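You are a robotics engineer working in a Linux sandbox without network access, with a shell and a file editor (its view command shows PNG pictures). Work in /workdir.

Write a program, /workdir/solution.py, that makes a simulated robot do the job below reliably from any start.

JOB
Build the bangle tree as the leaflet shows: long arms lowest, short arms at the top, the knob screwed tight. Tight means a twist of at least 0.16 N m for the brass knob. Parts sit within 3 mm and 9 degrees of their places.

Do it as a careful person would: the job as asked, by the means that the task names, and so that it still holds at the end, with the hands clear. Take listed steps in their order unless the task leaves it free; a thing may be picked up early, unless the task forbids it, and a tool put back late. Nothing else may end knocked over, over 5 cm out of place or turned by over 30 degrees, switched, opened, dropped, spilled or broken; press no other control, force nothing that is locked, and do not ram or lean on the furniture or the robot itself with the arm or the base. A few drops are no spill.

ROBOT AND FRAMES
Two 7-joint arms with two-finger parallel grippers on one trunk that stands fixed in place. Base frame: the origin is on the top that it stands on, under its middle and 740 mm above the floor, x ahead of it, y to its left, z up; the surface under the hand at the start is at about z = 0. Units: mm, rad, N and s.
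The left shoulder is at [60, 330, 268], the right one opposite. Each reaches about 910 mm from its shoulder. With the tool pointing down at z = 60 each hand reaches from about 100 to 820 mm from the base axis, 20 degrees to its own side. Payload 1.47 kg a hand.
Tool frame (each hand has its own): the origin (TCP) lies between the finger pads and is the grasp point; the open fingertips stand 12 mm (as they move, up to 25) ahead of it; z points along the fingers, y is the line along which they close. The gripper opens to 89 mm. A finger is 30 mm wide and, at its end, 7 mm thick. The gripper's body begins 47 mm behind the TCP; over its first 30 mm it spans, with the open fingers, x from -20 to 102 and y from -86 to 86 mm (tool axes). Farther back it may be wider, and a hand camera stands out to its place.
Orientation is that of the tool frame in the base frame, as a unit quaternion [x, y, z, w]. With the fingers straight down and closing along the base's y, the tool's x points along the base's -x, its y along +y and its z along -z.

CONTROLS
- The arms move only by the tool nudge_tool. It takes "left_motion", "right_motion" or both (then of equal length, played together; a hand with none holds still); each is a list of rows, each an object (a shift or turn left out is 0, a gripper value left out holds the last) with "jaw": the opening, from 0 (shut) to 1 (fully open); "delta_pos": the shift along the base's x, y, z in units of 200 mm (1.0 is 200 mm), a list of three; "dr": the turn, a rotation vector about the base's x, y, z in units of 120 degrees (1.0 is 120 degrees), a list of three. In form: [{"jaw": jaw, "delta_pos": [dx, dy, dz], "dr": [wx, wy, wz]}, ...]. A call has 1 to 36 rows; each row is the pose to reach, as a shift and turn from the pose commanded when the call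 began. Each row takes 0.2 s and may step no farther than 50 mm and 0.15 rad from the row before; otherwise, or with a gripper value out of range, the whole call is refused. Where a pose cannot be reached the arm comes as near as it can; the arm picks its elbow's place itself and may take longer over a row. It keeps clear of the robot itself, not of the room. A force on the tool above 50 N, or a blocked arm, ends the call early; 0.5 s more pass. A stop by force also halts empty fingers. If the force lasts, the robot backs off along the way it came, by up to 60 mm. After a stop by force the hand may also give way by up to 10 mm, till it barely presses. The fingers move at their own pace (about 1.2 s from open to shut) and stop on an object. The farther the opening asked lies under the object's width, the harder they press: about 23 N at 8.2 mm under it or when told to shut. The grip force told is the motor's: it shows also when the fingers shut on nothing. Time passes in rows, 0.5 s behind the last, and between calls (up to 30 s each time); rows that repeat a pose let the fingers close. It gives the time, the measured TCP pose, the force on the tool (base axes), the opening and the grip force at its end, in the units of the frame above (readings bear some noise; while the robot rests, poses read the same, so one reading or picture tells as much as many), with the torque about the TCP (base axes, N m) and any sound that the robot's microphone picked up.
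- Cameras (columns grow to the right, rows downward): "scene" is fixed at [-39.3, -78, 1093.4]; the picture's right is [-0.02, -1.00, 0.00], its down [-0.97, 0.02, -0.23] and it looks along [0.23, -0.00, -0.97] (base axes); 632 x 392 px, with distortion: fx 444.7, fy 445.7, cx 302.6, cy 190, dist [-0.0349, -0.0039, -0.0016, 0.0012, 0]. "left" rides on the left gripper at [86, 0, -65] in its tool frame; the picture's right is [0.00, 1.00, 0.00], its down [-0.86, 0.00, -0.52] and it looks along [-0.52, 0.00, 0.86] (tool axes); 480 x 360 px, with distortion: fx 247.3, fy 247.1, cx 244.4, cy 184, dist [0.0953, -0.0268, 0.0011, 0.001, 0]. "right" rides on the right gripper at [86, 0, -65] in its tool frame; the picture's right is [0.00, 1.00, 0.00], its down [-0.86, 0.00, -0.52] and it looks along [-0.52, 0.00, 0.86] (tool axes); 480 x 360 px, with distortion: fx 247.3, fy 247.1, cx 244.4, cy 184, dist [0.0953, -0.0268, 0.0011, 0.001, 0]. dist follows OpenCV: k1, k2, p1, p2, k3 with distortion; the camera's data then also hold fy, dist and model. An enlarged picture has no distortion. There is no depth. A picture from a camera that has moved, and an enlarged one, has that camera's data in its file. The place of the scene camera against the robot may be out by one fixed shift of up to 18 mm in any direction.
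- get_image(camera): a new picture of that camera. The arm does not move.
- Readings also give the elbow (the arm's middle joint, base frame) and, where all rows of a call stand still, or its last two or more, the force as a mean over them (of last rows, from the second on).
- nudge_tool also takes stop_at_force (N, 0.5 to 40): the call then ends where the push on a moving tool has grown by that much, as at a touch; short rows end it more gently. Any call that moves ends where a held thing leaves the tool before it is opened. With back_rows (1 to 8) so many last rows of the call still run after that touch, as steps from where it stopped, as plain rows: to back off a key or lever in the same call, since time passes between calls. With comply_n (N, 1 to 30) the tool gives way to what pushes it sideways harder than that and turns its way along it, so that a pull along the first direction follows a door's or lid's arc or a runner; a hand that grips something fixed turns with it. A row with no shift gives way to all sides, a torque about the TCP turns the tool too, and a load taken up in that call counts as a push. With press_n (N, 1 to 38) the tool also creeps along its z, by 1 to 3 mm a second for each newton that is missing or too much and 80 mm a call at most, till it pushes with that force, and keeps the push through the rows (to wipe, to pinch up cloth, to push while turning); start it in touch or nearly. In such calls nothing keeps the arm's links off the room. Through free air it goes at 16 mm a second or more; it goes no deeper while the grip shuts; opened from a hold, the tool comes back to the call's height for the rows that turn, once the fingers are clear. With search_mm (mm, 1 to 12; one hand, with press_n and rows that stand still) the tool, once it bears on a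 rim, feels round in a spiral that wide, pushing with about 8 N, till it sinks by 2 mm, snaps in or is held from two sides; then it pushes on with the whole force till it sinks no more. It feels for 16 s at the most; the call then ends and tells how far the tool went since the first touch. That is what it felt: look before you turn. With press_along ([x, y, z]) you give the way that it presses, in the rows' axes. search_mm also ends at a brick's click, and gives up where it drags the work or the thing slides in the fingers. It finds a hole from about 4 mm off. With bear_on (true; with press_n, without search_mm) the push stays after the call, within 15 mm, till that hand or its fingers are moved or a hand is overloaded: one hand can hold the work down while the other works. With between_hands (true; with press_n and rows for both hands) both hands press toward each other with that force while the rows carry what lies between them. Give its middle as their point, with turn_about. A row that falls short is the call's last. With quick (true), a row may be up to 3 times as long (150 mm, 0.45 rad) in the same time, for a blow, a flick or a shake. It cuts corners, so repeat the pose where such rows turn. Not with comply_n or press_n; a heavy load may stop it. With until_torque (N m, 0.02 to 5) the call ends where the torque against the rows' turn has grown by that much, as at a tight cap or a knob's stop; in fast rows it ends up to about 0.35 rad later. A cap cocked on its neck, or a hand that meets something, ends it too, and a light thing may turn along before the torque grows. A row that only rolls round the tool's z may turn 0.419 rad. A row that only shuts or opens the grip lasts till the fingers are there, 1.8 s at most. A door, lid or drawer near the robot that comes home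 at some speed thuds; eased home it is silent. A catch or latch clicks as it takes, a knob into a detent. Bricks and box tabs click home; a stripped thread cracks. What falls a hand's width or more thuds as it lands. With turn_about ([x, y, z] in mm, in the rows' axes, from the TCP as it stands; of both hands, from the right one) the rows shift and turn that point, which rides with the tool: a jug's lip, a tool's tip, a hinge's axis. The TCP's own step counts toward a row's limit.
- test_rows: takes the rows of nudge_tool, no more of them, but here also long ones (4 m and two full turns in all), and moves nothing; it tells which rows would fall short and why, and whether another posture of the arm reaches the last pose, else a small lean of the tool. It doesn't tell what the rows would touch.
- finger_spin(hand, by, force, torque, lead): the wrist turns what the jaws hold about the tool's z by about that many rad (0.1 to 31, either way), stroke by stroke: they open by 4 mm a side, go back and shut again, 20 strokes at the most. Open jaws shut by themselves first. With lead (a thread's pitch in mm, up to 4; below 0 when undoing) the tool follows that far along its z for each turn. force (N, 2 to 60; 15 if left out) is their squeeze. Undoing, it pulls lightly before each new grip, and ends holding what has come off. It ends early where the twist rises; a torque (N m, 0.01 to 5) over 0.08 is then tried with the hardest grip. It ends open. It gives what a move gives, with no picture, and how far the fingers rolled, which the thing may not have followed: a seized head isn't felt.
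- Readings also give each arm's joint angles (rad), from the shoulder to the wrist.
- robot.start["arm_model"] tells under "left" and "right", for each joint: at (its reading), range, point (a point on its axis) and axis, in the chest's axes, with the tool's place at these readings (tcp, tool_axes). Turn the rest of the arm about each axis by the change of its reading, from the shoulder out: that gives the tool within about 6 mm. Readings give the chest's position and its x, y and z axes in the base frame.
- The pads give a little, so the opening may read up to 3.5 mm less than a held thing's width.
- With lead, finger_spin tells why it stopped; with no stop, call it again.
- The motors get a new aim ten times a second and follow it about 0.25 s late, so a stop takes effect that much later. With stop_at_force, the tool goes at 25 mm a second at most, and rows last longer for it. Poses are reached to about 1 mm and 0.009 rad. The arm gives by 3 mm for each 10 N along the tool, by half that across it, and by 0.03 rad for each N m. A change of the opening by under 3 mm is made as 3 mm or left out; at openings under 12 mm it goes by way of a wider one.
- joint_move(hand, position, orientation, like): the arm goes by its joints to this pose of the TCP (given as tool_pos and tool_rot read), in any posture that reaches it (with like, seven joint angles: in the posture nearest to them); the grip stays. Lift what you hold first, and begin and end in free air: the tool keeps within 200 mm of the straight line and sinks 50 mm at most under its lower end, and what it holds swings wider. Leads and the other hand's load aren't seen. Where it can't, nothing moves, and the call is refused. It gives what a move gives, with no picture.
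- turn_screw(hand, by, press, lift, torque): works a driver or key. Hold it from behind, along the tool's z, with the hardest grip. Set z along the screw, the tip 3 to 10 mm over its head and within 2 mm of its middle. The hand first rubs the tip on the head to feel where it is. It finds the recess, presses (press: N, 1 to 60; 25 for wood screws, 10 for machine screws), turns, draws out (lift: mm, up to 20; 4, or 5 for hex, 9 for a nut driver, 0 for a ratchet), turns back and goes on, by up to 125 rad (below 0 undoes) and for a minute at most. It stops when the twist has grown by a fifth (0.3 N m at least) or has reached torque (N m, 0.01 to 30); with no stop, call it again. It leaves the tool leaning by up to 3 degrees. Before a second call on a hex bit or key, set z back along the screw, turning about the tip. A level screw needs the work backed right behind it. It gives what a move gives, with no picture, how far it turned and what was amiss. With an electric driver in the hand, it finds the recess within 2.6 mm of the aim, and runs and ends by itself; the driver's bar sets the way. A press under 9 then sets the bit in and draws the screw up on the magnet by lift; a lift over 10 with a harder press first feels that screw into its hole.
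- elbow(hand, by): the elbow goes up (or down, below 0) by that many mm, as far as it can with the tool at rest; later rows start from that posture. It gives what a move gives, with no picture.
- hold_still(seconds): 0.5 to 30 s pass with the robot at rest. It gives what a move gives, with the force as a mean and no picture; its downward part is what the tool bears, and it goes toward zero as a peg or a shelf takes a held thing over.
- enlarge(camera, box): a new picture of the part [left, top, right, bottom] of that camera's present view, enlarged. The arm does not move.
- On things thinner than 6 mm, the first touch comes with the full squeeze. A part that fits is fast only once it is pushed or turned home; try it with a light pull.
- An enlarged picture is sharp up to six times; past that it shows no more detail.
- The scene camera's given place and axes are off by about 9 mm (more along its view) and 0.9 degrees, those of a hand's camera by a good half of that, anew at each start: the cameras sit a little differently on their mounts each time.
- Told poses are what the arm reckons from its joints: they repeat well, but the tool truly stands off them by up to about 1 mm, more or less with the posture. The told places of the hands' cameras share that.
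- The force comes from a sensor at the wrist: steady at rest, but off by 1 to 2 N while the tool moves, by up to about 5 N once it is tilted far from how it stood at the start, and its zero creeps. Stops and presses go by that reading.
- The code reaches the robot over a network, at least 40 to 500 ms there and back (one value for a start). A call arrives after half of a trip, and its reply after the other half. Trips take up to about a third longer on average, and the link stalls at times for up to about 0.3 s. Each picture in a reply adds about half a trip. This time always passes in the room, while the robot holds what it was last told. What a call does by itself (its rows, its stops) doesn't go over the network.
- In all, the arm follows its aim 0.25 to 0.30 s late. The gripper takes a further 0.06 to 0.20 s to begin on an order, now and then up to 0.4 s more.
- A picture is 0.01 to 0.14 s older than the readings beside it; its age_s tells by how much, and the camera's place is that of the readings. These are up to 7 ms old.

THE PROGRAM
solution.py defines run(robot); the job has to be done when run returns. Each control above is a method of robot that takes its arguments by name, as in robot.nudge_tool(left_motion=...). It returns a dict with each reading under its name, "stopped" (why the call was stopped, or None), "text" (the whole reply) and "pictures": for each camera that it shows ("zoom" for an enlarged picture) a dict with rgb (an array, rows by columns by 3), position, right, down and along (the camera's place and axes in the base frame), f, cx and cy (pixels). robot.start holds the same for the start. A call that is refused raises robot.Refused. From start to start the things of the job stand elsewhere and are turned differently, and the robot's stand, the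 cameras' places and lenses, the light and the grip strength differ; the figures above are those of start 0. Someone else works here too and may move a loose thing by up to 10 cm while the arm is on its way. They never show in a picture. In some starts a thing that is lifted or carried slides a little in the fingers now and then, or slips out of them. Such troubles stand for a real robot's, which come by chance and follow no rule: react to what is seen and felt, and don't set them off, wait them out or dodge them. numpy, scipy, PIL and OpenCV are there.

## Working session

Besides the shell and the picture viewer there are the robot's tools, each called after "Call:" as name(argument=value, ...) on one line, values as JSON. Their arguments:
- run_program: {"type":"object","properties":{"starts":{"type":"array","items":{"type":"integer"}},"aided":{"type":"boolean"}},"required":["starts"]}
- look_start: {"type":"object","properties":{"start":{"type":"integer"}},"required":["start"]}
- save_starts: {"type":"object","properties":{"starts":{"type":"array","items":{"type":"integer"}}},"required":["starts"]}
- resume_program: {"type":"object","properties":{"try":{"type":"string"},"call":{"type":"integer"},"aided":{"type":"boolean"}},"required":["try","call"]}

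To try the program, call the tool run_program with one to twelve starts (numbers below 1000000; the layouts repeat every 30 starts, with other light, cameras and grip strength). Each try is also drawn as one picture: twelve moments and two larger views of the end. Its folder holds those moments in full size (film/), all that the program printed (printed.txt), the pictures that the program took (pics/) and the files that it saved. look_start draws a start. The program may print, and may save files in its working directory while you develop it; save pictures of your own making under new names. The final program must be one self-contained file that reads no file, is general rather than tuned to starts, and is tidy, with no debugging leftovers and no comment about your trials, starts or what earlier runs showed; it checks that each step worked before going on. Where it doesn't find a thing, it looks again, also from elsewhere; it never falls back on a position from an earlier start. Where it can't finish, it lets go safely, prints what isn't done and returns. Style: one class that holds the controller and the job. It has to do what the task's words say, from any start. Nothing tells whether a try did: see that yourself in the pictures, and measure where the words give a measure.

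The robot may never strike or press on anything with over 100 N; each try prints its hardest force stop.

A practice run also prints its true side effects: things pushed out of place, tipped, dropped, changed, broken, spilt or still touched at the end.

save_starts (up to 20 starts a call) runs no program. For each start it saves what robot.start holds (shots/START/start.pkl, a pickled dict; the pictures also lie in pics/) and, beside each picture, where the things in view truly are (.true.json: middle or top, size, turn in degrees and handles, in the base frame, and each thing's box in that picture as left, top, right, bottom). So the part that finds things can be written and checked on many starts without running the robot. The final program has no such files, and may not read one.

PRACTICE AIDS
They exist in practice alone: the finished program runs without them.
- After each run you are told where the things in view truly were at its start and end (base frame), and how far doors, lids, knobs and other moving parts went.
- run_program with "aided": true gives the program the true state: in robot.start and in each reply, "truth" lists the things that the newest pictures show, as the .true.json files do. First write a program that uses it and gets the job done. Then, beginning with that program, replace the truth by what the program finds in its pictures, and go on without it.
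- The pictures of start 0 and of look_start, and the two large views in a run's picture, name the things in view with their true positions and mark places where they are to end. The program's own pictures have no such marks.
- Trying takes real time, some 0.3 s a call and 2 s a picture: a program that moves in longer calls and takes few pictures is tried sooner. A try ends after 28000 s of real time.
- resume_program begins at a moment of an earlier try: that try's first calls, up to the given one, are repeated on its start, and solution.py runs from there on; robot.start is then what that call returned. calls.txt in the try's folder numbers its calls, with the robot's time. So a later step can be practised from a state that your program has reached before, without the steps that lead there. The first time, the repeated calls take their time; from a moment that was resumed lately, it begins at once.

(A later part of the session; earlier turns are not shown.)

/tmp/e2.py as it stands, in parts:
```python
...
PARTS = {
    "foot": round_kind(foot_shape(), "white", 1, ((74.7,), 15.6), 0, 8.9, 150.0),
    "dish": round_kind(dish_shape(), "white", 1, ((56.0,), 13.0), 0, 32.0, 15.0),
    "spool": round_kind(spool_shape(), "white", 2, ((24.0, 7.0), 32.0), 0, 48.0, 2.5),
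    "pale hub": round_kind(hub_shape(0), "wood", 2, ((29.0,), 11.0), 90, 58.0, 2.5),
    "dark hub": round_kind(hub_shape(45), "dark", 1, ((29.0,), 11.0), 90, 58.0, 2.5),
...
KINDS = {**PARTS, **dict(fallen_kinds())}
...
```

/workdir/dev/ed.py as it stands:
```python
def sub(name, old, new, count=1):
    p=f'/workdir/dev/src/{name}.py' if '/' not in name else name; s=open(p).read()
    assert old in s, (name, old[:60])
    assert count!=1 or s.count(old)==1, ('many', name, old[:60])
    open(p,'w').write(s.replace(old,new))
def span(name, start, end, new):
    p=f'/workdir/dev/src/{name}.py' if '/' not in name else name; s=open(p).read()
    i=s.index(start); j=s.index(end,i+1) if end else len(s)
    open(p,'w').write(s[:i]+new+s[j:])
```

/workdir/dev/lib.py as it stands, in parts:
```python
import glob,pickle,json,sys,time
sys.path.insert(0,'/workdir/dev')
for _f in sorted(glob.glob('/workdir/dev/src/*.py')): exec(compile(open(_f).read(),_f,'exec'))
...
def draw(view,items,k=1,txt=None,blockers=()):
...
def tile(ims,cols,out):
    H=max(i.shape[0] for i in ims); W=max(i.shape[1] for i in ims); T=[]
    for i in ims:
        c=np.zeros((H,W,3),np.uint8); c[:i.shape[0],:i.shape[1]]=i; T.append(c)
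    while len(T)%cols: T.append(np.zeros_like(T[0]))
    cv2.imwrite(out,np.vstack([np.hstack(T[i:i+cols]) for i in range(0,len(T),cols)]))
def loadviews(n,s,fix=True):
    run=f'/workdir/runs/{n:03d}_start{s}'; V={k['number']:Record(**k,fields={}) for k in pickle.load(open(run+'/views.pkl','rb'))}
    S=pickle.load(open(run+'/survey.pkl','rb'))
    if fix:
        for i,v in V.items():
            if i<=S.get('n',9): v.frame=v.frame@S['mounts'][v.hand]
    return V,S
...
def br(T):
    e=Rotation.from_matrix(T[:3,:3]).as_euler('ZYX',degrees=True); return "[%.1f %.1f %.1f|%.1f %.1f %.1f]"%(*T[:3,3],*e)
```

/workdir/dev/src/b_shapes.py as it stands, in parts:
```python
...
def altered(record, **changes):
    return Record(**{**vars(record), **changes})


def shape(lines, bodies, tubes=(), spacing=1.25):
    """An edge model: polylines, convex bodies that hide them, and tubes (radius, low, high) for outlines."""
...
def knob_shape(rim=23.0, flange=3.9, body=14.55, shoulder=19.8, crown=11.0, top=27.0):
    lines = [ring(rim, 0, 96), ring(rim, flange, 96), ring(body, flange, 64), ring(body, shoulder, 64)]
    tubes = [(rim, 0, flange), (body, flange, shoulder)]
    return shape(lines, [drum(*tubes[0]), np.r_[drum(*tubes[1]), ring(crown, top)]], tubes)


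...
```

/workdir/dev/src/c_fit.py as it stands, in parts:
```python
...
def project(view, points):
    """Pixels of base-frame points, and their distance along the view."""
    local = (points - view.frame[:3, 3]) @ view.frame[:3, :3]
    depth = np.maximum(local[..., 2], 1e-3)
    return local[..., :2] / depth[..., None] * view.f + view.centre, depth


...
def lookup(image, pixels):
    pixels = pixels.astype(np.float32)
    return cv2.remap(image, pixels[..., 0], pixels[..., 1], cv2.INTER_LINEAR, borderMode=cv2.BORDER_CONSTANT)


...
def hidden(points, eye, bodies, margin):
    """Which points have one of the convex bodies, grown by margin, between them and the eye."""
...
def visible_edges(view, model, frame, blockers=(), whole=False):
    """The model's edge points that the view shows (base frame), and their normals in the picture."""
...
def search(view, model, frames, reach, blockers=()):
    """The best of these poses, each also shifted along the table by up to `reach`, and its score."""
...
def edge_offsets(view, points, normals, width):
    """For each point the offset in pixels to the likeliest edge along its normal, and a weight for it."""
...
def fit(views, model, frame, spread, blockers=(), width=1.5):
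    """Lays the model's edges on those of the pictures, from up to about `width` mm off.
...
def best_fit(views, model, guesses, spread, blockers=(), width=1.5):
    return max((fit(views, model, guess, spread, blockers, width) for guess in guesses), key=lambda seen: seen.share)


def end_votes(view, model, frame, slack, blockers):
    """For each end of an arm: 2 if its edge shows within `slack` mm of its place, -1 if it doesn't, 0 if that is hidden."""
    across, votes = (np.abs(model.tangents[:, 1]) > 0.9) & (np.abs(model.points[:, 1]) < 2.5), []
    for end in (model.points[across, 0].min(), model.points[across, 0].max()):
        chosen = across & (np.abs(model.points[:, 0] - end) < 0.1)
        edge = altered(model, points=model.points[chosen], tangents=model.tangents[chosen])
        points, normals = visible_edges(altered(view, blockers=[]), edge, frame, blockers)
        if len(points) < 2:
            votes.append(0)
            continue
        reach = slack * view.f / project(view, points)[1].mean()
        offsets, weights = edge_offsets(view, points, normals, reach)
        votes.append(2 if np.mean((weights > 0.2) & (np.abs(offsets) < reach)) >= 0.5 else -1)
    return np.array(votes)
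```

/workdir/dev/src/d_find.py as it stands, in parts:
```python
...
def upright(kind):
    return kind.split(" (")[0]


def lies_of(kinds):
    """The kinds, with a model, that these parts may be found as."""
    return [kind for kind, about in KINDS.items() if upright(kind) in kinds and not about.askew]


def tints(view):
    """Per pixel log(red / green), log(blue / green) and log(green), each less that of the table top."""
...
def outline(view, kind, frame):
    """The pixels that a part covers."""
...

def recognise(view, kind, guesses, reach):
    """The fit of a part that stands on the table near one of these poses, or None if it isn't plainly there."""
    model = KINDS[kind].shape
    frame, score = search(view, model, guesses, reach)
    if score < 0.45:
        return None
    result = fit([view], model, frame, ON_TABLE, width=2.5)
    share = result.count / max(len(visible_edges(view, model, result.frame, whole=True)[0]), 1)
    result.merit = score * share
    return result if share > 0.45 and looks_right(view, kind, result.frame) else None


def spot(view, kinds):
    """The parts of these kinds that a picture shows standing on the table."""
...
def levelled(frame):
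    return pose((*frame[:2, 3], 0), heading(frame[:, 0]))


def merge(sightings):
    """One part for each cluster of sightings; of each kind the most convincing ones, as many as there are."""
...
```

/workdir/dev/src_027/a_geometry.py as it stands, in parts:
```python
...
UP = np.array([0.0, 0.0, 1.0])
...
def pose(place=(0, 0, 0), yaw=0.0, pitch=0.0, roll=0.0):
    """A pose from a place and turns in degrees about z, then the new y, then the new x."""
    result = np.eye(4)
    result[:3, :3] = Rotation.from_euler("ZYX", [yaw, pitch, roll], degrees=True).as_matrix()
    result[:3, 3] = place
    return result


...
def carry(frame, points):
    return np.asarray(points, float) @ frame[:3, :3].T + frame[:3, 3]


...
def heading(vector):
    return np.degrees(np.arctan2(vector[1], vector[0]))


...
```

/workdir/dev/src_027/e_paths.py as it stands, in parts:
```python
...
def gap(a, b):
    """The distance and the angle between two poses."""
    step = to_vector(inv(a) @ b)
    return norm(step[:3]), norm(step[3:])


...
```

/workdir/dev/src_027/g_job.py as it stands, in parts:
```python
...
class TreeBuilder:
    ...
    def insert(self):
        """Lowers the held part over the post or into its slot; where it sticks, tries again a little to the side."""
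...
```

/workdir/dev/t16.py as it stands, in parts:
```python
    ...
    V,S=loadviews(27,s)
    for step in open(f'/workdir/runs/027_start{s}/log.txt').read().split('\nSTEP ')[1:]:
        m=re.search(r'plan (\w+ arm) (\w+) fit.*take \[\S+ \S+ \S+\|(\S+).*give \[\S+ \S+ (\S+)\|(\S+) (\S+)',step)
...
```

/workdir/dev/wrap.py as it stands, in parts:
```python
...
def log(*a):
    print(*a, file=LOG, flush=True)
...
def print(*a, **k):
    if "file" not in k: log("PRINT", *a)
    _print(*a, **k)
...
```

View /workdir/pics/b.png

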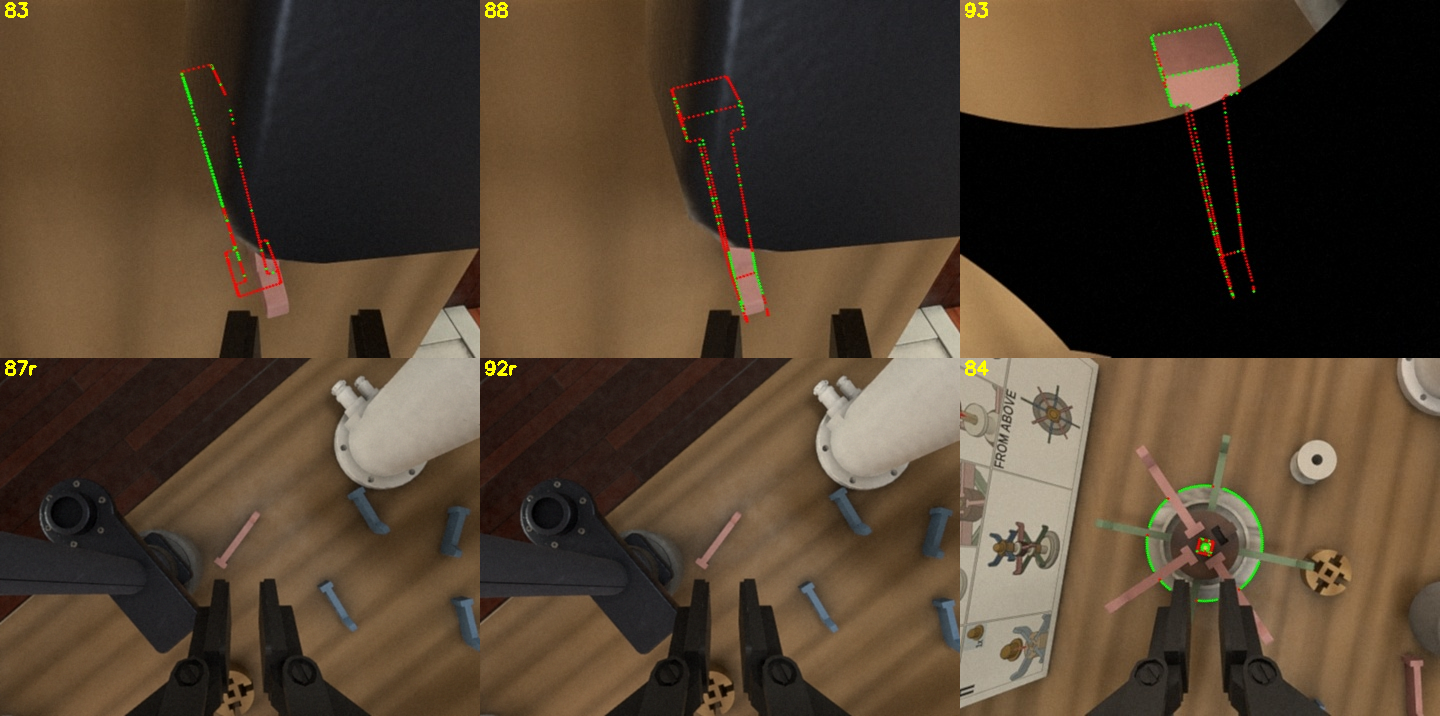

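View /workdir/pics/a.png

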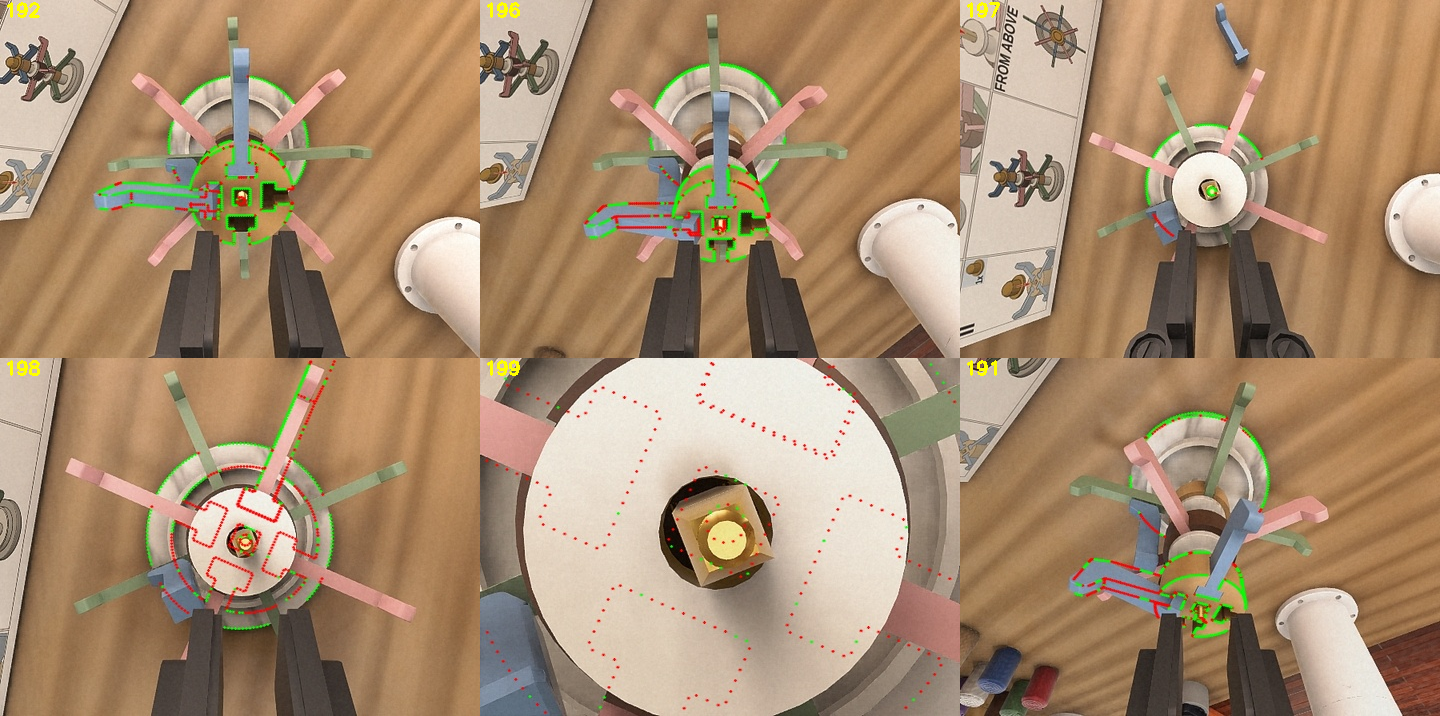

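```bash
cd /workdir && grep -h " joint " runs/027_start*/log.txt | awk '{print $2, $(NF-4), $(NF-2), $NF}' | sort | uniq -c | sort -k2 | head -40; python3 - <<'E'
import pickle,glob,numpy as np
f=sorted(glob.glob('/workdir/shots/*/start.pkl'))[0]; S=pickle.load(open(f,'rb'))
for h in ('left','right'):
    m=S['arm_model'][h]; print(h, type(m), S[h+'_tool_pos'])
    J=m['joints'] if 'joints' in m else m
    print(J)
E
grep -n "joint" runs/027_start1/calls.txt | head -5
```

```text
    123 in arm the pose)
     29 l 0.0 -0.0 553
     16 l 0.0 -0.0 554
     35 r 0.0 -0.0 553
     17 r 0.0 -0.0 554
left <class 'dict'> [377.6, 103.5, 338.6]
{'at': [0.76306, -0.30159, -0.1206, 2.02964, -0.0356, 1.41215, -2.48744], 'range': [[-3.05433, 3.05433], [-2.02458, 2.05949], [-3.05433, 3.05433], [-0.05236, 3.15905], [-3.05433, 3.05433], [-1.65806, 3.10669], [-3.05433, 3.05433]], 'point': [[60.0, 330.0, 0.0], [60.0, 330.0, 0.0], [-2.9, 390.1, 279.8], [37.4, 360.3, 295.3], [317.4, 149.4, 317.5], [317.4, 149.4, 317.5], [377.6, 103.2, 220.4]], 'axis': [[0.0, 0.0, -1.0], [0.6911, 0.7228, 0.0], [0.2146, -0.2052, -0.9549], [0.6031, 0.7969, -0.0357], [-0.7839, 0.6003, 0.1586], [0.608, 0.794, -0.0005], [0.0008, 0.0, 1.0]], 'slides': [False, False, False, False, False, False, False], 'tcp': [377.5, 103.2, 70.6], 'tool_axes': [[-1.0, -0.0007, 0.0008], [-0.0007, 1.0, 0.0], [-0.0008, 0.0, -1.0]]}
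right <class 'dict'> [384.1, -257.6, 347.6]
{'at': [1.30114, -0.74979, -0.71332, 2.13401, -0.46286, 1.61478, -2.42828], 'range': [[-3.05433, 3.05433], [-2.02458, 2.05949], [-3.05433, 3.05433], [-0.05236, 3.15905], [-3.05433, 3.05433], [-1.65806, 3.10669], [-3.05433, 3.05433]], 'point': [[60.0, -330.0, 0.0], [60.0, -330.0, 0.0], [6.8, -522.5, 214.5], [47.7, -503.6, 241.5], [326.5, -307.6, 326.2], [326.5, -307.6, 326.2], [384.0, -257.8, 229.3]], 'axis': [[0.0, 0.0, 1.0], [-0.9639, 0.2664, 0.0], [-0.1815, -0.6568, 0.7319], [-0.6014, 0.663, 0.4459], [0.7548, 0.6544, 0.045], [-0.6551, 0.7556, -0.0002], [0.0009, 0.0005, -1.0]], 'slides': [False, False, False, False, False, False, False], 'tcp': [384.1, -257.7, 79.5], 'tool_axes': [[-1.0, -0.001, -0.0009], [-0.001, 1.0, 0.0005], [0.0009, 0.0005, -1.0]]}
3:3 7.9 s joint_move
31:31 54.6 s joint_move
301:301 453.1 s joint_move
486:486 709.6 s joint_move
726:726 1078.9 s joint_move
```

```bash
cd /workdir && cat > dev/e28a.py <<'E'
import sys; sys.path.insert(0,'/workdir/dev')
from ed import *
span('c_fit','def end_votes',None,'')
s=open('/workdir/dev/src/c_fit.py').read().rstrip('\n')+'\n\n\n'; open('/workdir/dev/src/c_fit.py','w').write(s)
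sub('d_find','def recognise(','''def end_votes(view, kind, frame, slack, blockers):
    """For each end of an arm: 2 if it shows within `slack` mm of its place, -1 if it doesn't, 0 if that is hidden."""
    model, hues, votes = KINDS[kind].shape, tints(view)[..., :2], np.zeros(2)
    body = hues[outline(view, kind, frame) & (view.rgb.max(2) > 50)]
    for end, sign in enumerate((-1, 1)):
        chosen = (np.abs(model.tangents[:, 1]) > 0.9) & (sign * model.points[:, 0] > KINDS[kind].length / 2 - 4)
        edge = altered(model, points=model.points[chosen], tangents=model.tangents[chosen])
        points, normals = visible_edges(view, edge, frame, blockers)
        if len(points) > 1 and len(body):
            pixels, depth = project(view, points)
            reach = slack * view.f / depth.mean()
            offsets, weights = edge_offsets(view, points, normals, reach)
            inward = project(view, carry(frame, 9 * UP))[0] - pixels.mean(0)
            inside = lookup(hues, (pixels + 1.3 * reach * inward / norm(inward))[None])[0]
            sharp = np.mean((weights > 0.2) & (np.abs(offsets) < reach)) >= 0.5
            votes[end] = 2 if sharp and np.median(norm(inside - np.median(body, 0), axis=1)) < 0.3 else -1
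    return votes


def recognise(''')
E
python3 dev/e28a.py; cat > dev/t22.py <<'E'
from lib import *
import collections
rows=pickle.load(open('/workdir/dev/inhand.pkl','rb'))
print(len(rows))
for a,b in zip(rows[::2],rows[1::2]):
    v=[end_votes(Record(**r['view'],fields={}),r['kind'],r['frame'],1.4,[]) for r in (a,b)]
    if (np.array(v)<0).any(): print(a['s'],a['n'],a['kind'][0],a['flip'],a['lean'],v, 'GATE' if min(sum(v))<0 else '')
E
cd dev && python3 t22.py
cat > t23.py <<'E'
from lib import *
import os
for s in map(int,sys.argv[1:]):
    V,S=loadviews(27,s); t=time.process_time()
    views=[V[i] for i in range(1,S['n']+1)]
    seen=[x for v in views for x in spot(v,lies_of(PARTS))]
    parts=merge(seen); old=S['parts']
    wrong=[(p.kind,br(p.frame),round(p.merit,2)) for p in parts if not any(k==p.kind and gap(f,p.frame)[0]<12 for k,f in old)]
    print(s,len(parts),len(old),'cpu %.0f'%(time.process_time()-t),wrong)
    # per-view confusions
    conf={}
    for v in views:
        for p in merge(spot(v,lies_of(PARTS))):
            k=[k for k,f in old if gap(f,p.frame)[0]<25]
            if k!=[p.kind]: conf[(k[0] if k else None,p.kind)]=conf.get((k[0] if k else None,p.kind),0)+1
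    print('   ',conf)
E
python3 t23.py 28 1 19
```

```text
206
5 42 l False 12 [array([2., 2.]), array([ 2., -1.])] 
5 52 l True -30 [array([2., 0.]), array([-1.,  0.])] 
16 81 m False 0 [array([-1.,  2.]), array([-1.,  2.])] GATE
19 106 m True 0 [array([-1.,  0.]), array([-1.,  0.])] GATE
19 135 s False 0 [array([-1.,  2.]), array([-1.,  2.])] GATE
28 42 l False 12 [array([-1., -1.]), array([-1., -1.])] GATE
28 71 m False 0 [array([2., 2.]), array([-1.,  2.])] 
28 78 m True 12 [array([-1.,  0.]), array([-1.,  0.])] GATE
28 85 m False 24 [array([-1.,  2.]), array([2., 2.])] 
28 20 20 cpu 68 [('knob (upside down)', '[236.0 -238.8 0.0|-0.0 0.0 0.0]', np.float64(1.66)), ('long arm (upside down)', '[408.8 207.8 0.0|179.7 0.0 0.0]', np.float64(1.07)), ('medium arm (upside down)', '[546.4 326.0 0.0|75.2 0.0 0.0]', np.float64(1.25))]
    {('knob', 'knob (on its side)'): 1, ('long arm', 'long arm (upside down)'): 3, ('medium arm', 'medium arm (upside down)'): 3, ('pale hub', 'knob (on its side)'): 1, (None, 'knob (upside down)'): 1, ('knob', 'knob (upside down)'): 5, ('long arm', 'long arm (on its left side)'): 1, ('short arm', 'short arm (upside down)'): 1}
1 20 20 cpu 69 [('knob (upside down)', '[402.3 -362.3 0.0|-0.0 0.0 0.0]', np.float64(1.54)), ('long arm (upside down)', '[420.0 228.4 0.0|179.6 0.0 0.0]', np.float64(0.94)), ('medium arm (upside down)', '[166.5 61.6 0.0|144.4 0.0 0.0]', np.float64(1.28))]
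    {('long arm', 'long arm (upside down)'): 2, ('short arm', 'short arm (upside down)'): 2, ('dark hub', 'pale hub'): 1, ('knob', 'knob (on its side)'): 3, ('pale hub', 'knob (upside down)'): 1, ('medium arm', 'medium arm (upside down)'): 3, ('knob', 'knob (upside down)'): 2}
19 25 20 cpu 77 [('spool (on its side)', '[317.8 250.7 0.0|102.9 0.0 0.0]', np.float64(0.22)), ('knob (on its side)', '[221.2 500.9 0.0|-2.1 0.0 0.0]', np.float64(0.39)), ('knob (upside down)', '[156.6 -549.9 0.0|-0.0 0.0 0.0]', np.float64(0.27)), ('pale hub (upside down)', '[400.6 161.2 0.0|33.9 0.0 0.0]', np.float64(0.32)), ('dark hub (upside down)', '[397.3 243.2 0.0|-1.1 0.0 0.0]', np.float64(0.33)), ('medium arm (upside down)', '[189.7 -267.9 0.0|159.2 0.0 0.0]', np.float64(1.1))]
    {(None, 'knob (on its side)'): 2, (None, 'pale hub (upside down)'): 2, (None, 'dark hub (upside down)'): 3, ('medium arm', 'medium arm (upside down)'): 6, ('knob', 'knob (on its side)'): 2, ('short arm', 'short arm (upside down)'): 2, (None, 'spool (on its side)'): 1, ('long arm', 'long arm (upside down)'): 5, ('knob', 'knob (upside down)'): 1, (None, 'short arm (on its left side)'): 1, ('dark hub', 'pale hub'): 1, ('pale hub', 'knob (on its side)'): 1, (None, 'knob (upside down)'): 1}
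```

```bash
cd /workdir/dev && cat > t24.py <<'E'
from lib import *
import re,os
def parse(s):
    v=[float(x) for x in re.split(r'[ |]+',s.strip('[]'))]; return pose(v[:3],*v[3:])
rows=[]
for s in (1,16,18,19,2,28,29,3,4,5,6):
    V,S=loadviews(27,s); plan=None
    for l in open(f'/workdir/runs/027_start{s}/log.txt'):
        m=re.match(r'  plan (.*) (left|right) (fit|move|right) cost',l)
        if m: plan=m.group(1); continue
        m=re.match(r"      fit \[(\d+)\] \[(.*?)\] share ([\d.]+) n (\d+) \((.*?)\) (\[.*\])",l)
        if m and plan:
            if plan!='foot':
                kind=re.sub(r' (on its \w+ side)',r' (\1)',plan); v=V[int(m.group(1))]
                rows.append(dict(s=s,n=v.number,kind=kind,share=float(m.group(3)),frame=parse(m.group(6)),view={k:x for k,x in vars(v).items() if k!='fields'}))
            plan=None
pickle.dump(rows,open('pregrasp.pkl','wb')); print(len(rows))
import collections; print(collections.Counter(r['kind'] for r in rows))
print([(r['s'],r['n'],r['kind'],r['share']) for r in rows if r['share']<0.66])
E
python3 t24.py; grep -h -o "j3 [-0-9.]*" ../runs/027_start*/log.txt | awk '{a=$2<0?-$2:$2; h[int(a*2)/2]++} END{for(k in h)print k,h[k]}' | sort -n
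```

```text
266
Counter({'long arm': 56, 'medium arm': 54, 'short arm': 50, 'knob': 26, 'spool': 24, 'pale hub': 18, 'dish': 16, 'dark hub': 9, 'long arm (on its left side)': 5, 'short arm (on its right side)': 3, 'medium arm (on its right side)': 2, 'short arm (on its left side)': 2, 'long arm (on its right side)': 1})
[(1, 83, 'medium arm', 0.41), (1, 88, 'medium arm', 0.28), (1, 93, 'medium arm', 0.41), (18, 17, 'knob', 0.09), (19, 18, 'dish', 0.45), (19, 36, 'dish', 0.47), (19, 41, 'dish', 0.41), (19, 46, 'dish', 0.39), (2, 18, 'spool', 0.22), (2, 76, 'medium arm', 0.65), (28, 152, 'knob', 0.23), (28, 167, 'knob', 0.2), (28, 182, 'knob', 0.24), (28, 197, 'knob', 0.21), (28, 212, 'knob', 0.17), (28, 222, 'knob', 0.19), (28, 237, 'knob', 0.19), (28, 247, 'knob', 0.18), (28, 266, 'knob', 0.27), (28, 279, 'knob', 0.23), (28, 286, 'knob', 0.28), (28, 293, 'knob', 0.24), (28, 321, 'knob', 0.26), (29, 33, 'long arm (on its right side)', 0.63), (4, 16, 'dish', 0.1), (5, 101, 'short arm', 0.61)]
0 776
0.5 1241
1 1196
1.5 747
2 619
2.5 150
3 2
```

```bash
cd /workdir/dev && cat > t25.py <<'E'
from lib import *
rows=pickle.load(open('pregrasp.pkl','rb'))
def examine(view,kind,frame):
    about=KINDS[kind]
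    turns=(0,180,-4,176,4,184) if about.length else range(0,about.period or 1,6)
    guesses=[search(view,about.shape,[levelled(frame)@pose(h*UP,t) for t in turns],10)[0] for h in (-0.5,1.5)]
    r=best_fit([view],about.shape,guesses,(5,5,1,0.001,0.001,0.1)); r.kind=kind; return r
part=int(sys.argv[1]); out=[]
t=time.process_time()
for r in rows[part::2]:
    v=Record(**r['view'],fields={})
    R=[examine(v,k,r['frame']) for k in lies_of([upright(r['kind'])])]
    out.append((r['s'],r['n'],r['kind'],r['share'],[(x.kind,x.share,x.count,x.sighted,x.frame) for x in R]))
print((time.process_time()-t)/len(out))
pickle.dump(out,open(f'arb{part}.pkl','wb'))
E
(python3 t25.py 0 & python3 t25.py 1; wait); cat > t26.py <<'E'
from lib import *
out=pickle.load(open('arb0.pkl','rb'))+pickle.load(open('arb1.pkl','rb'))
for s,n,kind,share,R in sorted(out,key=lambda o:(o[2],o[0],o[1])):
    own=[r for r in R if r[0]==kind][0]; riv=[r for r in R if r[0]!=kind]
    sc=lambda r:r[2]-(r[3]-r[2])
    if own[1]<0.66 or any(r[1]>own[1]-0.1 and r[1]>0.55 or sc(r)>sc(own) for r in riv):
        print(s,n,kind,share,' | '.join('%s %.2f %d'%(r[0].split('(')[-1][:12],r[1],sc(r)) for r in R))
E
python3 t26.py
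```

```text
0.8694376077819549
0.9142616954887217
2 65 dark hub 0.78 dark hub 0.79 309 | upside down) 0.73 181
4 69 dark hub 0.92 dark hub 0.92 440 | upside down) 0.84 267
28 65 dark hub 0.86 dark hub 0.86 389 | upside down) 0.80 238
4 16 dish 0.1 dish 0.10 -332
18 17 knob 0.09 knob 0.10 -179 | on its side) 0.13 -149 | upside down) 0.17 -128
28 152 knob 0.23 knob 0.26 -110 | on its side) 0.66 53 | upside down) 0.29 -61
28 167 knob 0.2 knob 0.20 -139 | on its side) 0.54 14 | upside down) 0.30 -57
28 182 knob 0.24 knob 0.24 -117 | on its side) 0.53 10 | upside down) 0.31 -55
28 197 knob 0.21 knob 0.23 -124 | on its side) 0.37 -46 | upside down) 0.28 -60
28 212 knob 0.17 knob 0.15 -162 | on its side) 0.33 -57 | upside down) 0.20 -81
28 222 knob 0.19 knob 0.17 -153 | on its side) 0.42 -29 | upside down) 0.28 -60
28 237 knob 0.19 knob 0.21 -133 | on its side) 0.52 6 | upside down) 0.16 -93
28 247 knob 0.18 knob 0.21 -135 | on its side) 0.39 -37 | upside down) 0.23 -78
28 266 knob 0.27 knob 0.33 -75 | on its side) 0.54 12 | upside down) 0.28 -62
28 279 knob 0.23 knob 0.26 -113 | on its side) 0.53 9 | upside down) 0.33 -49
28 286 knob 0.28 knob 0.27 -107 | on its side) 0.38 -44 | upside down) 0.25 -73
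28 293 knob 0.24 knob 0.25 -114 | on its side) 0.46 -15 | upside down) 0.33 -51
28 321 knob 0.26 knob 0.25 -114 | on its side) 0.74 58 | upside down) 0.24 -75
1 32 long arm 0.97 long arm 0.97 275 | on its left  0.58 53 | on its right 0.58 48 | upside down) 0.95 232
2 33 long arm 0.67 long arm 0.71 127 | on its left  0.55 37 | on its right 0.57 45 | upside down) 0.72 157
2 47 long arm 0.81 long arm 0.86 219 | on its left  0.38 -81 | on its right 0.37 -89 | upside down) 0.77 188
2 54 long arm 0.94 long arm 0.95 258 | on its left  0.66 81 | on its right 0.55 32 | upside down) 0.94 230
2 55 long arm 0.96 long arm 0.96 264 | on its left  0.64 71 | on its right 0.59 60 | upside down) 0.94 234
3 17 long arm 0.82 long arm 0.82 193 | on its left  0.45 -34 | on its right 0.48 -15 | upside down) 0.74 168
4 50 long arm 0.91 long arm 0.92 177 | on its left  0.48 -10 | on its right 0.52 9 | upside down) 0.91 169
4 51 long arm 0.99 long arm 0.99 285 | on its left  0.33 -99 | on its right 0.44 -28 | upside down) 0.94 231
4 59 long arm 0.99 long arm 0.99 285 | on its left  0.48 -7 | on its right 0.49 -5 | upside down) 0.97 243
5 50 long arm 0.99 long arm 0.99 285 | on its left  0.41 -41 | on its right 0.40 -47 | upside down) 0.95 238
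6 17 long arm 0.9 long arm 0.92 180 | on its left  0.41 -43 | on its right 0.44 -32 | upside down) 0.88 160
6 26 long arm 0.85 long arm 0.85 151 | on its left  0.37 -87 | on its right 0.39 -71 | upside down) 0.78 150
6 33 long arm 0.85 long arm 0.85 152 | on its left  0.39 -75 | on its right 0.40 -68 | upside down) 0.79 154
6 40 long arm 0.93 long arm 0.92 254 | on its left  0.43 -35 | on its right 0.60 64 | upside down) 0.94 246
6 41 long arm 0.98 long arm 0.98 199 | on its left  0.55 18 | on its right 0.58 26 | upside down) 0.95 176
6 48 long arm 0.85 long arm 0.84 221 | on its left  0.53 19 | on its right 0.36 -92 | upside down) 0.81 210
18 59 long arm 0.97 long arm 0.97 198 | on its left  0.43 -29 | on its right 0.42 -34 | upside down) 0.94 170
18 65 long arm 0.96 long arm 0.96 267 | on its left  0.63 76 | on its right 0.60 61 | upside down) 0.93 227
18 71 long arm 0.94 long arm 0.95 259 | on its left  0.68 95 | on its right 0.63 71 | upside down) 0.92 220
18 77 long arm 0.98 long arm 0.98 281 | on its left  0.46 -15 | on its right 0.47 -14 | upside down) 0.92 162
29 16 long arm 0.97 long arm 0.97 206 | on its left  0.46 -19 | on its right 0.44 -29 | upside down) 0.97 194
3 22 long arm (on its left side) 0.68 long arm 0.51 5 | on its left  0.68 126 | on its right 0.75 170 | upside down) 0.42 -53
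29 46 long arm (on its left side) 0.72 long arm 0.49 -8 | on its left  0.72 152 | on its right 0.80 207 | upside down) 0.43 -48
1 83 medium arm 0.41 medium arm 0.42 -44 | on its left  0.27 -134 | on its right 0.41 -51 | upside down) 0.43 -38
1 88 medium arm 0.28 medium arm 0.28 -91 | on its left  0.42 -45 | on its right 0.30 -118 | upside down) 0.34 -88
1 93 medium arm 0.41 medium arm 0.40 -55 | on its left  0.31 -109 | on its right 0.22 -168 | upside down) 0.27 -124
1 98 medium arm 0.82 medium arm 0.25 -112 | on its left  0.23 -132 | on its right 0.23 -132 | upside down) 0.22 -122
2 69 medium arm 0.67 medium arm 0.69 97 | on its left  0.32 -101 | on its right 0.54 24 | upside down) 0.76 161
2 76 medium arm 0.65 medium arm 0.66 84 | on its left  0.38 -70 | on its right 0.36 -78 | upside down) 0.74 147
2 92 medium arm 0.95 medium arm 0.95 163 | on its left  0.47 -13 | on its right 0.45 -21 | upside down) 0.89 137
5 65 medium arm 0.72 medium arm 0.74 123 | on its left  0.57 43 | on its right 0.57 39 | upside down) 0.83 203
5 72 medium arm 0.8 medium arm 0.84 150 | on its left  0.44 -28 | on its right 0.38 -71 | upside down) 0.78 132
5 86 medium arm 0.89 medium arm 0.89 136 | on its left  0.52 8 | on its right 0.52 6 | upside down) 0.90 131
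6 64 medium arm 0.9 medium arm 0.89 145 | on its left  0.40 -43 | on its right 0.38 -51 | upside down) 0.83 117
6 86 medium arm 0.91 medium arm 0.93 173 | on its left  0.47 -13 | on its right 0.44 -22 | upside down) 0.89 138
16 93 medium arm 0.98 medium arm 0.98 174 | on its left  0.36 -57 | on its right 0.33 -74 | upside down) 0.91 146
18 113 medium arm 0.94 medium arm 0.94 220 | on its left  0.42 -34 | on its right 0.54 24 | upside down) 0.92 196
18 120 medium arm 0.89 medium arm 0.91 204 | on its left  0.47 -12 | on its right 0.45 -19 | upside down) 0.86 157
18 121 medium arm 0.96 medium arm 0.97 232 | on its left  0.46 -17 | on its right 0.43 -29 | upside down) 0.91 198
18 128 medium arm 0.8 medium arm 0.80 154 | on its left  0.64 66 | on its right 0.59 48 | upside down) 0.78 171
18 129 medium arm 0.95 medium arm 0.95 164 | on its left  0.42 -35 | on its right 0.47 -12 | upside down) 0.92 147
19 104 medium arm 0.98 medium arm 0.98 245 | on its left  0.29 -92 | on its right 0.40 -44 | upside down) 0.88 182
28 76 medium arm 0.94 medium arm 0.95 189 | on its left  0.39 -51 | on its right 0.38 -52 | upside down) 0.88 137
28 90 medium arm 0.95 medium arm 0.96 168 | on its left  0.60 52 | on its right 0.45 -23 | upside down) 0.88 134
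29 60 medium arm 0.96 medium arm 0.97 171 | on its left  0.40 -43 | on its right 0.39 -44 | upside down) 0.90 144
3 45 medium arm (on its right side) 0.78 medium arm 0.45 -29 | on its left  0.75 143 | on its right 0.77 158 | upside down) 0.37 -77
29 65 medium arm (on its right side) 0.7 medium arm 0.47 -17 | on its left  0.75 148 | on its right 0.70 123 | upside down) 0.36 -80
5 101 short arm 0.61 short arm 0.69 89 | on its left  0.26 -118 | on its right 0.32 -86 | upside down) 0.63 64
6 117 short arm 0.96 short arm 0.96 135 | on its left  0.34 -43 | on its right 0.58 24 | upside down) 0.90 109
6 118 short arm 0.94 short arm 0.95 174 | on its left  0.27 -59 | on its right 0.44 -20 | upside down) 0.87 101
18 166 short arm 0.94 short arm 0.94 183 | on its left  0.54 19 | on its right 0.51 6 | upside down) 0.92 150
28 120 short arm 0.94 short arm 0.94 129 | on its left  0.39 -34 | on its right 0.41 -30 | upside down) 0.88 103
2 18 spool 0.22 spool 0.19 -110 | on its side) 0.29 -96
```

```bash
cd /workdir/dev && cat > t27.py <<'E'
from lib import *
out=pickle.load(open('arb0.pkl','rb'))+pickle.load(open('arb1.pkl','rb'))
rows={(r['s'],r['n']):r for r in pickle.load(open('pregrasp.pkl','rb'))}
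ims=[]
for s,n,kind,share,R in sorted(out,key=lambda o:o[1]):
    if s==28 and n in (152,167,197,237,266,321):
        v=Record(**rows[s,n]['view'],fields={}); r=[r for r in R if 'side' in r[0]][0]
        ims.append(draw(v,[(KINDS[r[0]].shape,r[4])],txt='%d %.2f %s'%(n,r[1],br(r[4]))))
tile(ims,3,'/workdir/pics/a.png')
for s,n,kind,share,R in out:
    if kind=='dish': print(s,n,share,'%.2f'%R[0][1],br(R[0][4]))
E
python3 t27.py; grep -i "knob" ../runs/027_start28/printed.txt | head -3; ls ../runs/027_start28/ | grep -v "^v"
```

```text
1 17 0.94 0.94 [434.5 -198.8 1.1|0.0 -0.0 -0.0]
18 23 0.96 0.96 [334.8 -477.0 0.6|-0.0 -0.1 0.0]
19 18 0.45 0.97 [431.7 -503.7 1.9|0.0 -0.2 -0.1]
19 31 0.97 0.97 [432.1 -504.6 1.5|0.3 -0.0 -0.2]
19 41 0.41 0.95 [421.2 -501.4 1.9|-0.0 -0.1 0.0]
19 51 0.97 0.97 [420.3 -501.5 1.6|0.0 -0.2 -0.0]
2 25 0.92 0.92 [369.7 -268.5 0.7|0.0 -0.1 -0.0]
28 20 0.93 0.93 [329.6 -319.5 0.8|0.0 0.1 0.1]
4 16 0.1 0.10 [399.8 -133.4 1.4|0.0 -0.0 -0.0]
5 18 0.92 0.92 [428.0 -73.6 0.6|0.0 0.0 0.0]
16 17 0.92 0.92 [402.7 -355.8 0.8|0.0 0.1 0.1]
19 23 0.97 0.97 [431.1 -503.6 1.5|0.0 -0.1 -0.1]
19 36 0.47 0.98 [420.4 -501.4 1.8|0.0 -0.2 -0.0]
19 46 0.39 0.98 [420.3 -501.3 1.8|0.0 -0.2 -0.1]
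4 21 0.95 0.95 [438.7 -173.3 0.7|0.0 -0.0 -0.1]
6 18 0.94 0.94 [446.0 -208.6 0.4|-0.0 -0.0 0.0]
Setback: the knob isn't where it was
Setback: the knob isn't where it was
Setback: the knob isn't where it was
calls.txt
film
film.png
log.txt
pics
printed.txt
solution.py
states
survey.pkl
```

View /workdir/pics/a.png

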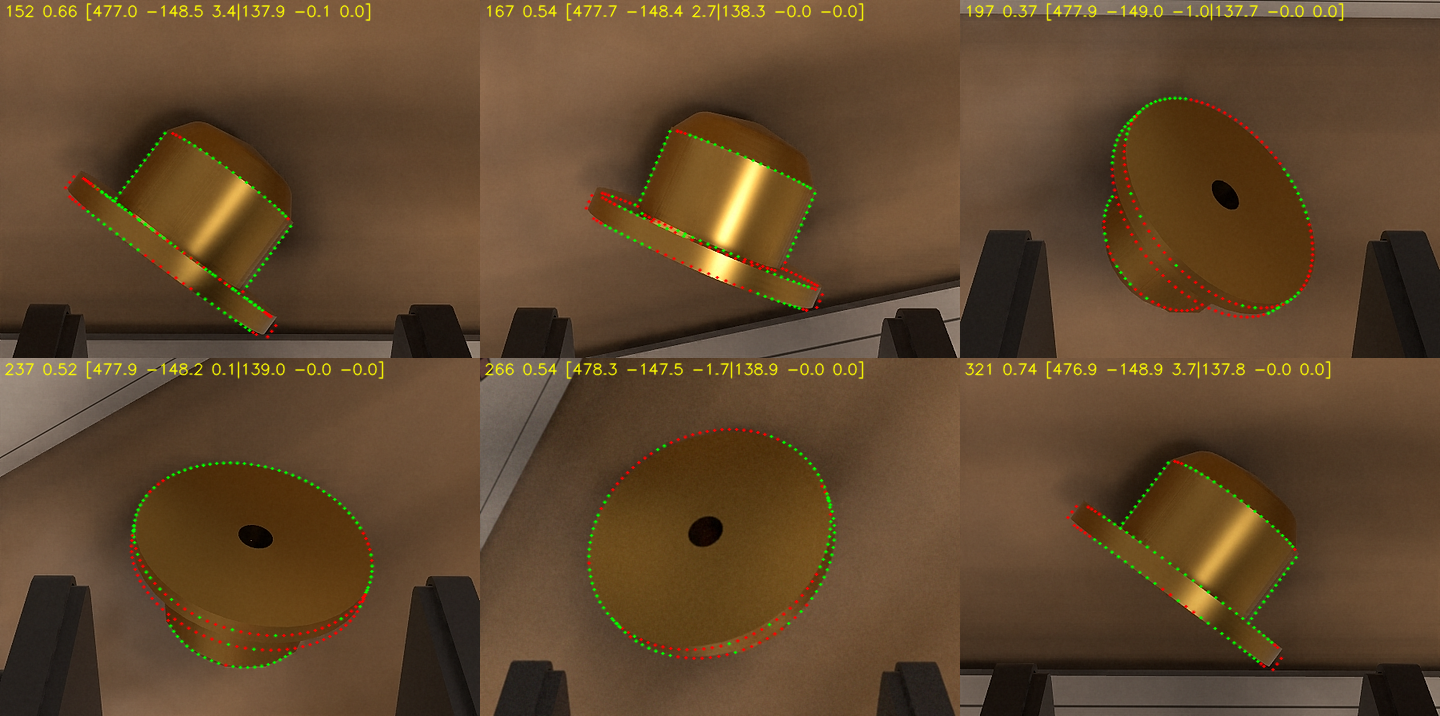

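```bash
cd /workdir/dev && cat > t28.py <<'E'
from lib import *
rows={(r['s'],r['n']):r for r in pickle.load(open('pregrasp.pkl','rb'))}
views=[Record(**r['view'],fields={}) for k,r in rows.items() if k[0]==28 and r['kind']=='knob' and k[1]>=152]
m=knob_shape()
T=pose((477.5,-148.5,1),138)@KINDS['knob (on its side)'].shape.rest
for w in (3,2,1): 
    r=fit(views,m,T,(5,5,5,.1,.1,.001),width=w); T=r.frame
print(r.share,T[:3,3],np.degrees(np.arccos(T[2,2])),heading(T[:3,2]), carry(T,m.corners)[:,2].min())
for v in views:
    r=fit([v],m,T,(2,2,2,.05,.05,.001),width=1.5); print(v.number,'%.2f'%r.share,'%.1f'%np.degrees(np.arccos(r.frame[2,2])),end=' | ')
tile([draw(v,[(m,T)]) for v in views[::2][:6]],3,'/workdir/pics/a.png')
E
python3 t28.py
```

```text
0.47067520946278957 [ 479.71 -150.03   22.03] 115.64728310125754 138.43555114436498 -0.3956393721363227
152 0.95 115.6 | 167 0.93 115.5 | 182 0.85 115.3 | 197 0.84 115.0 | 212 0.87 115.0 | 222 0.80 115.0 | 237 0.84 114.9 | 247 0.85 115.1 | 266 0.88 115.2 | 279 0.90 115.3 | 286 0.85 115.1 | 293 0.82 115.1 | 321 0.93 115.7 | 
```

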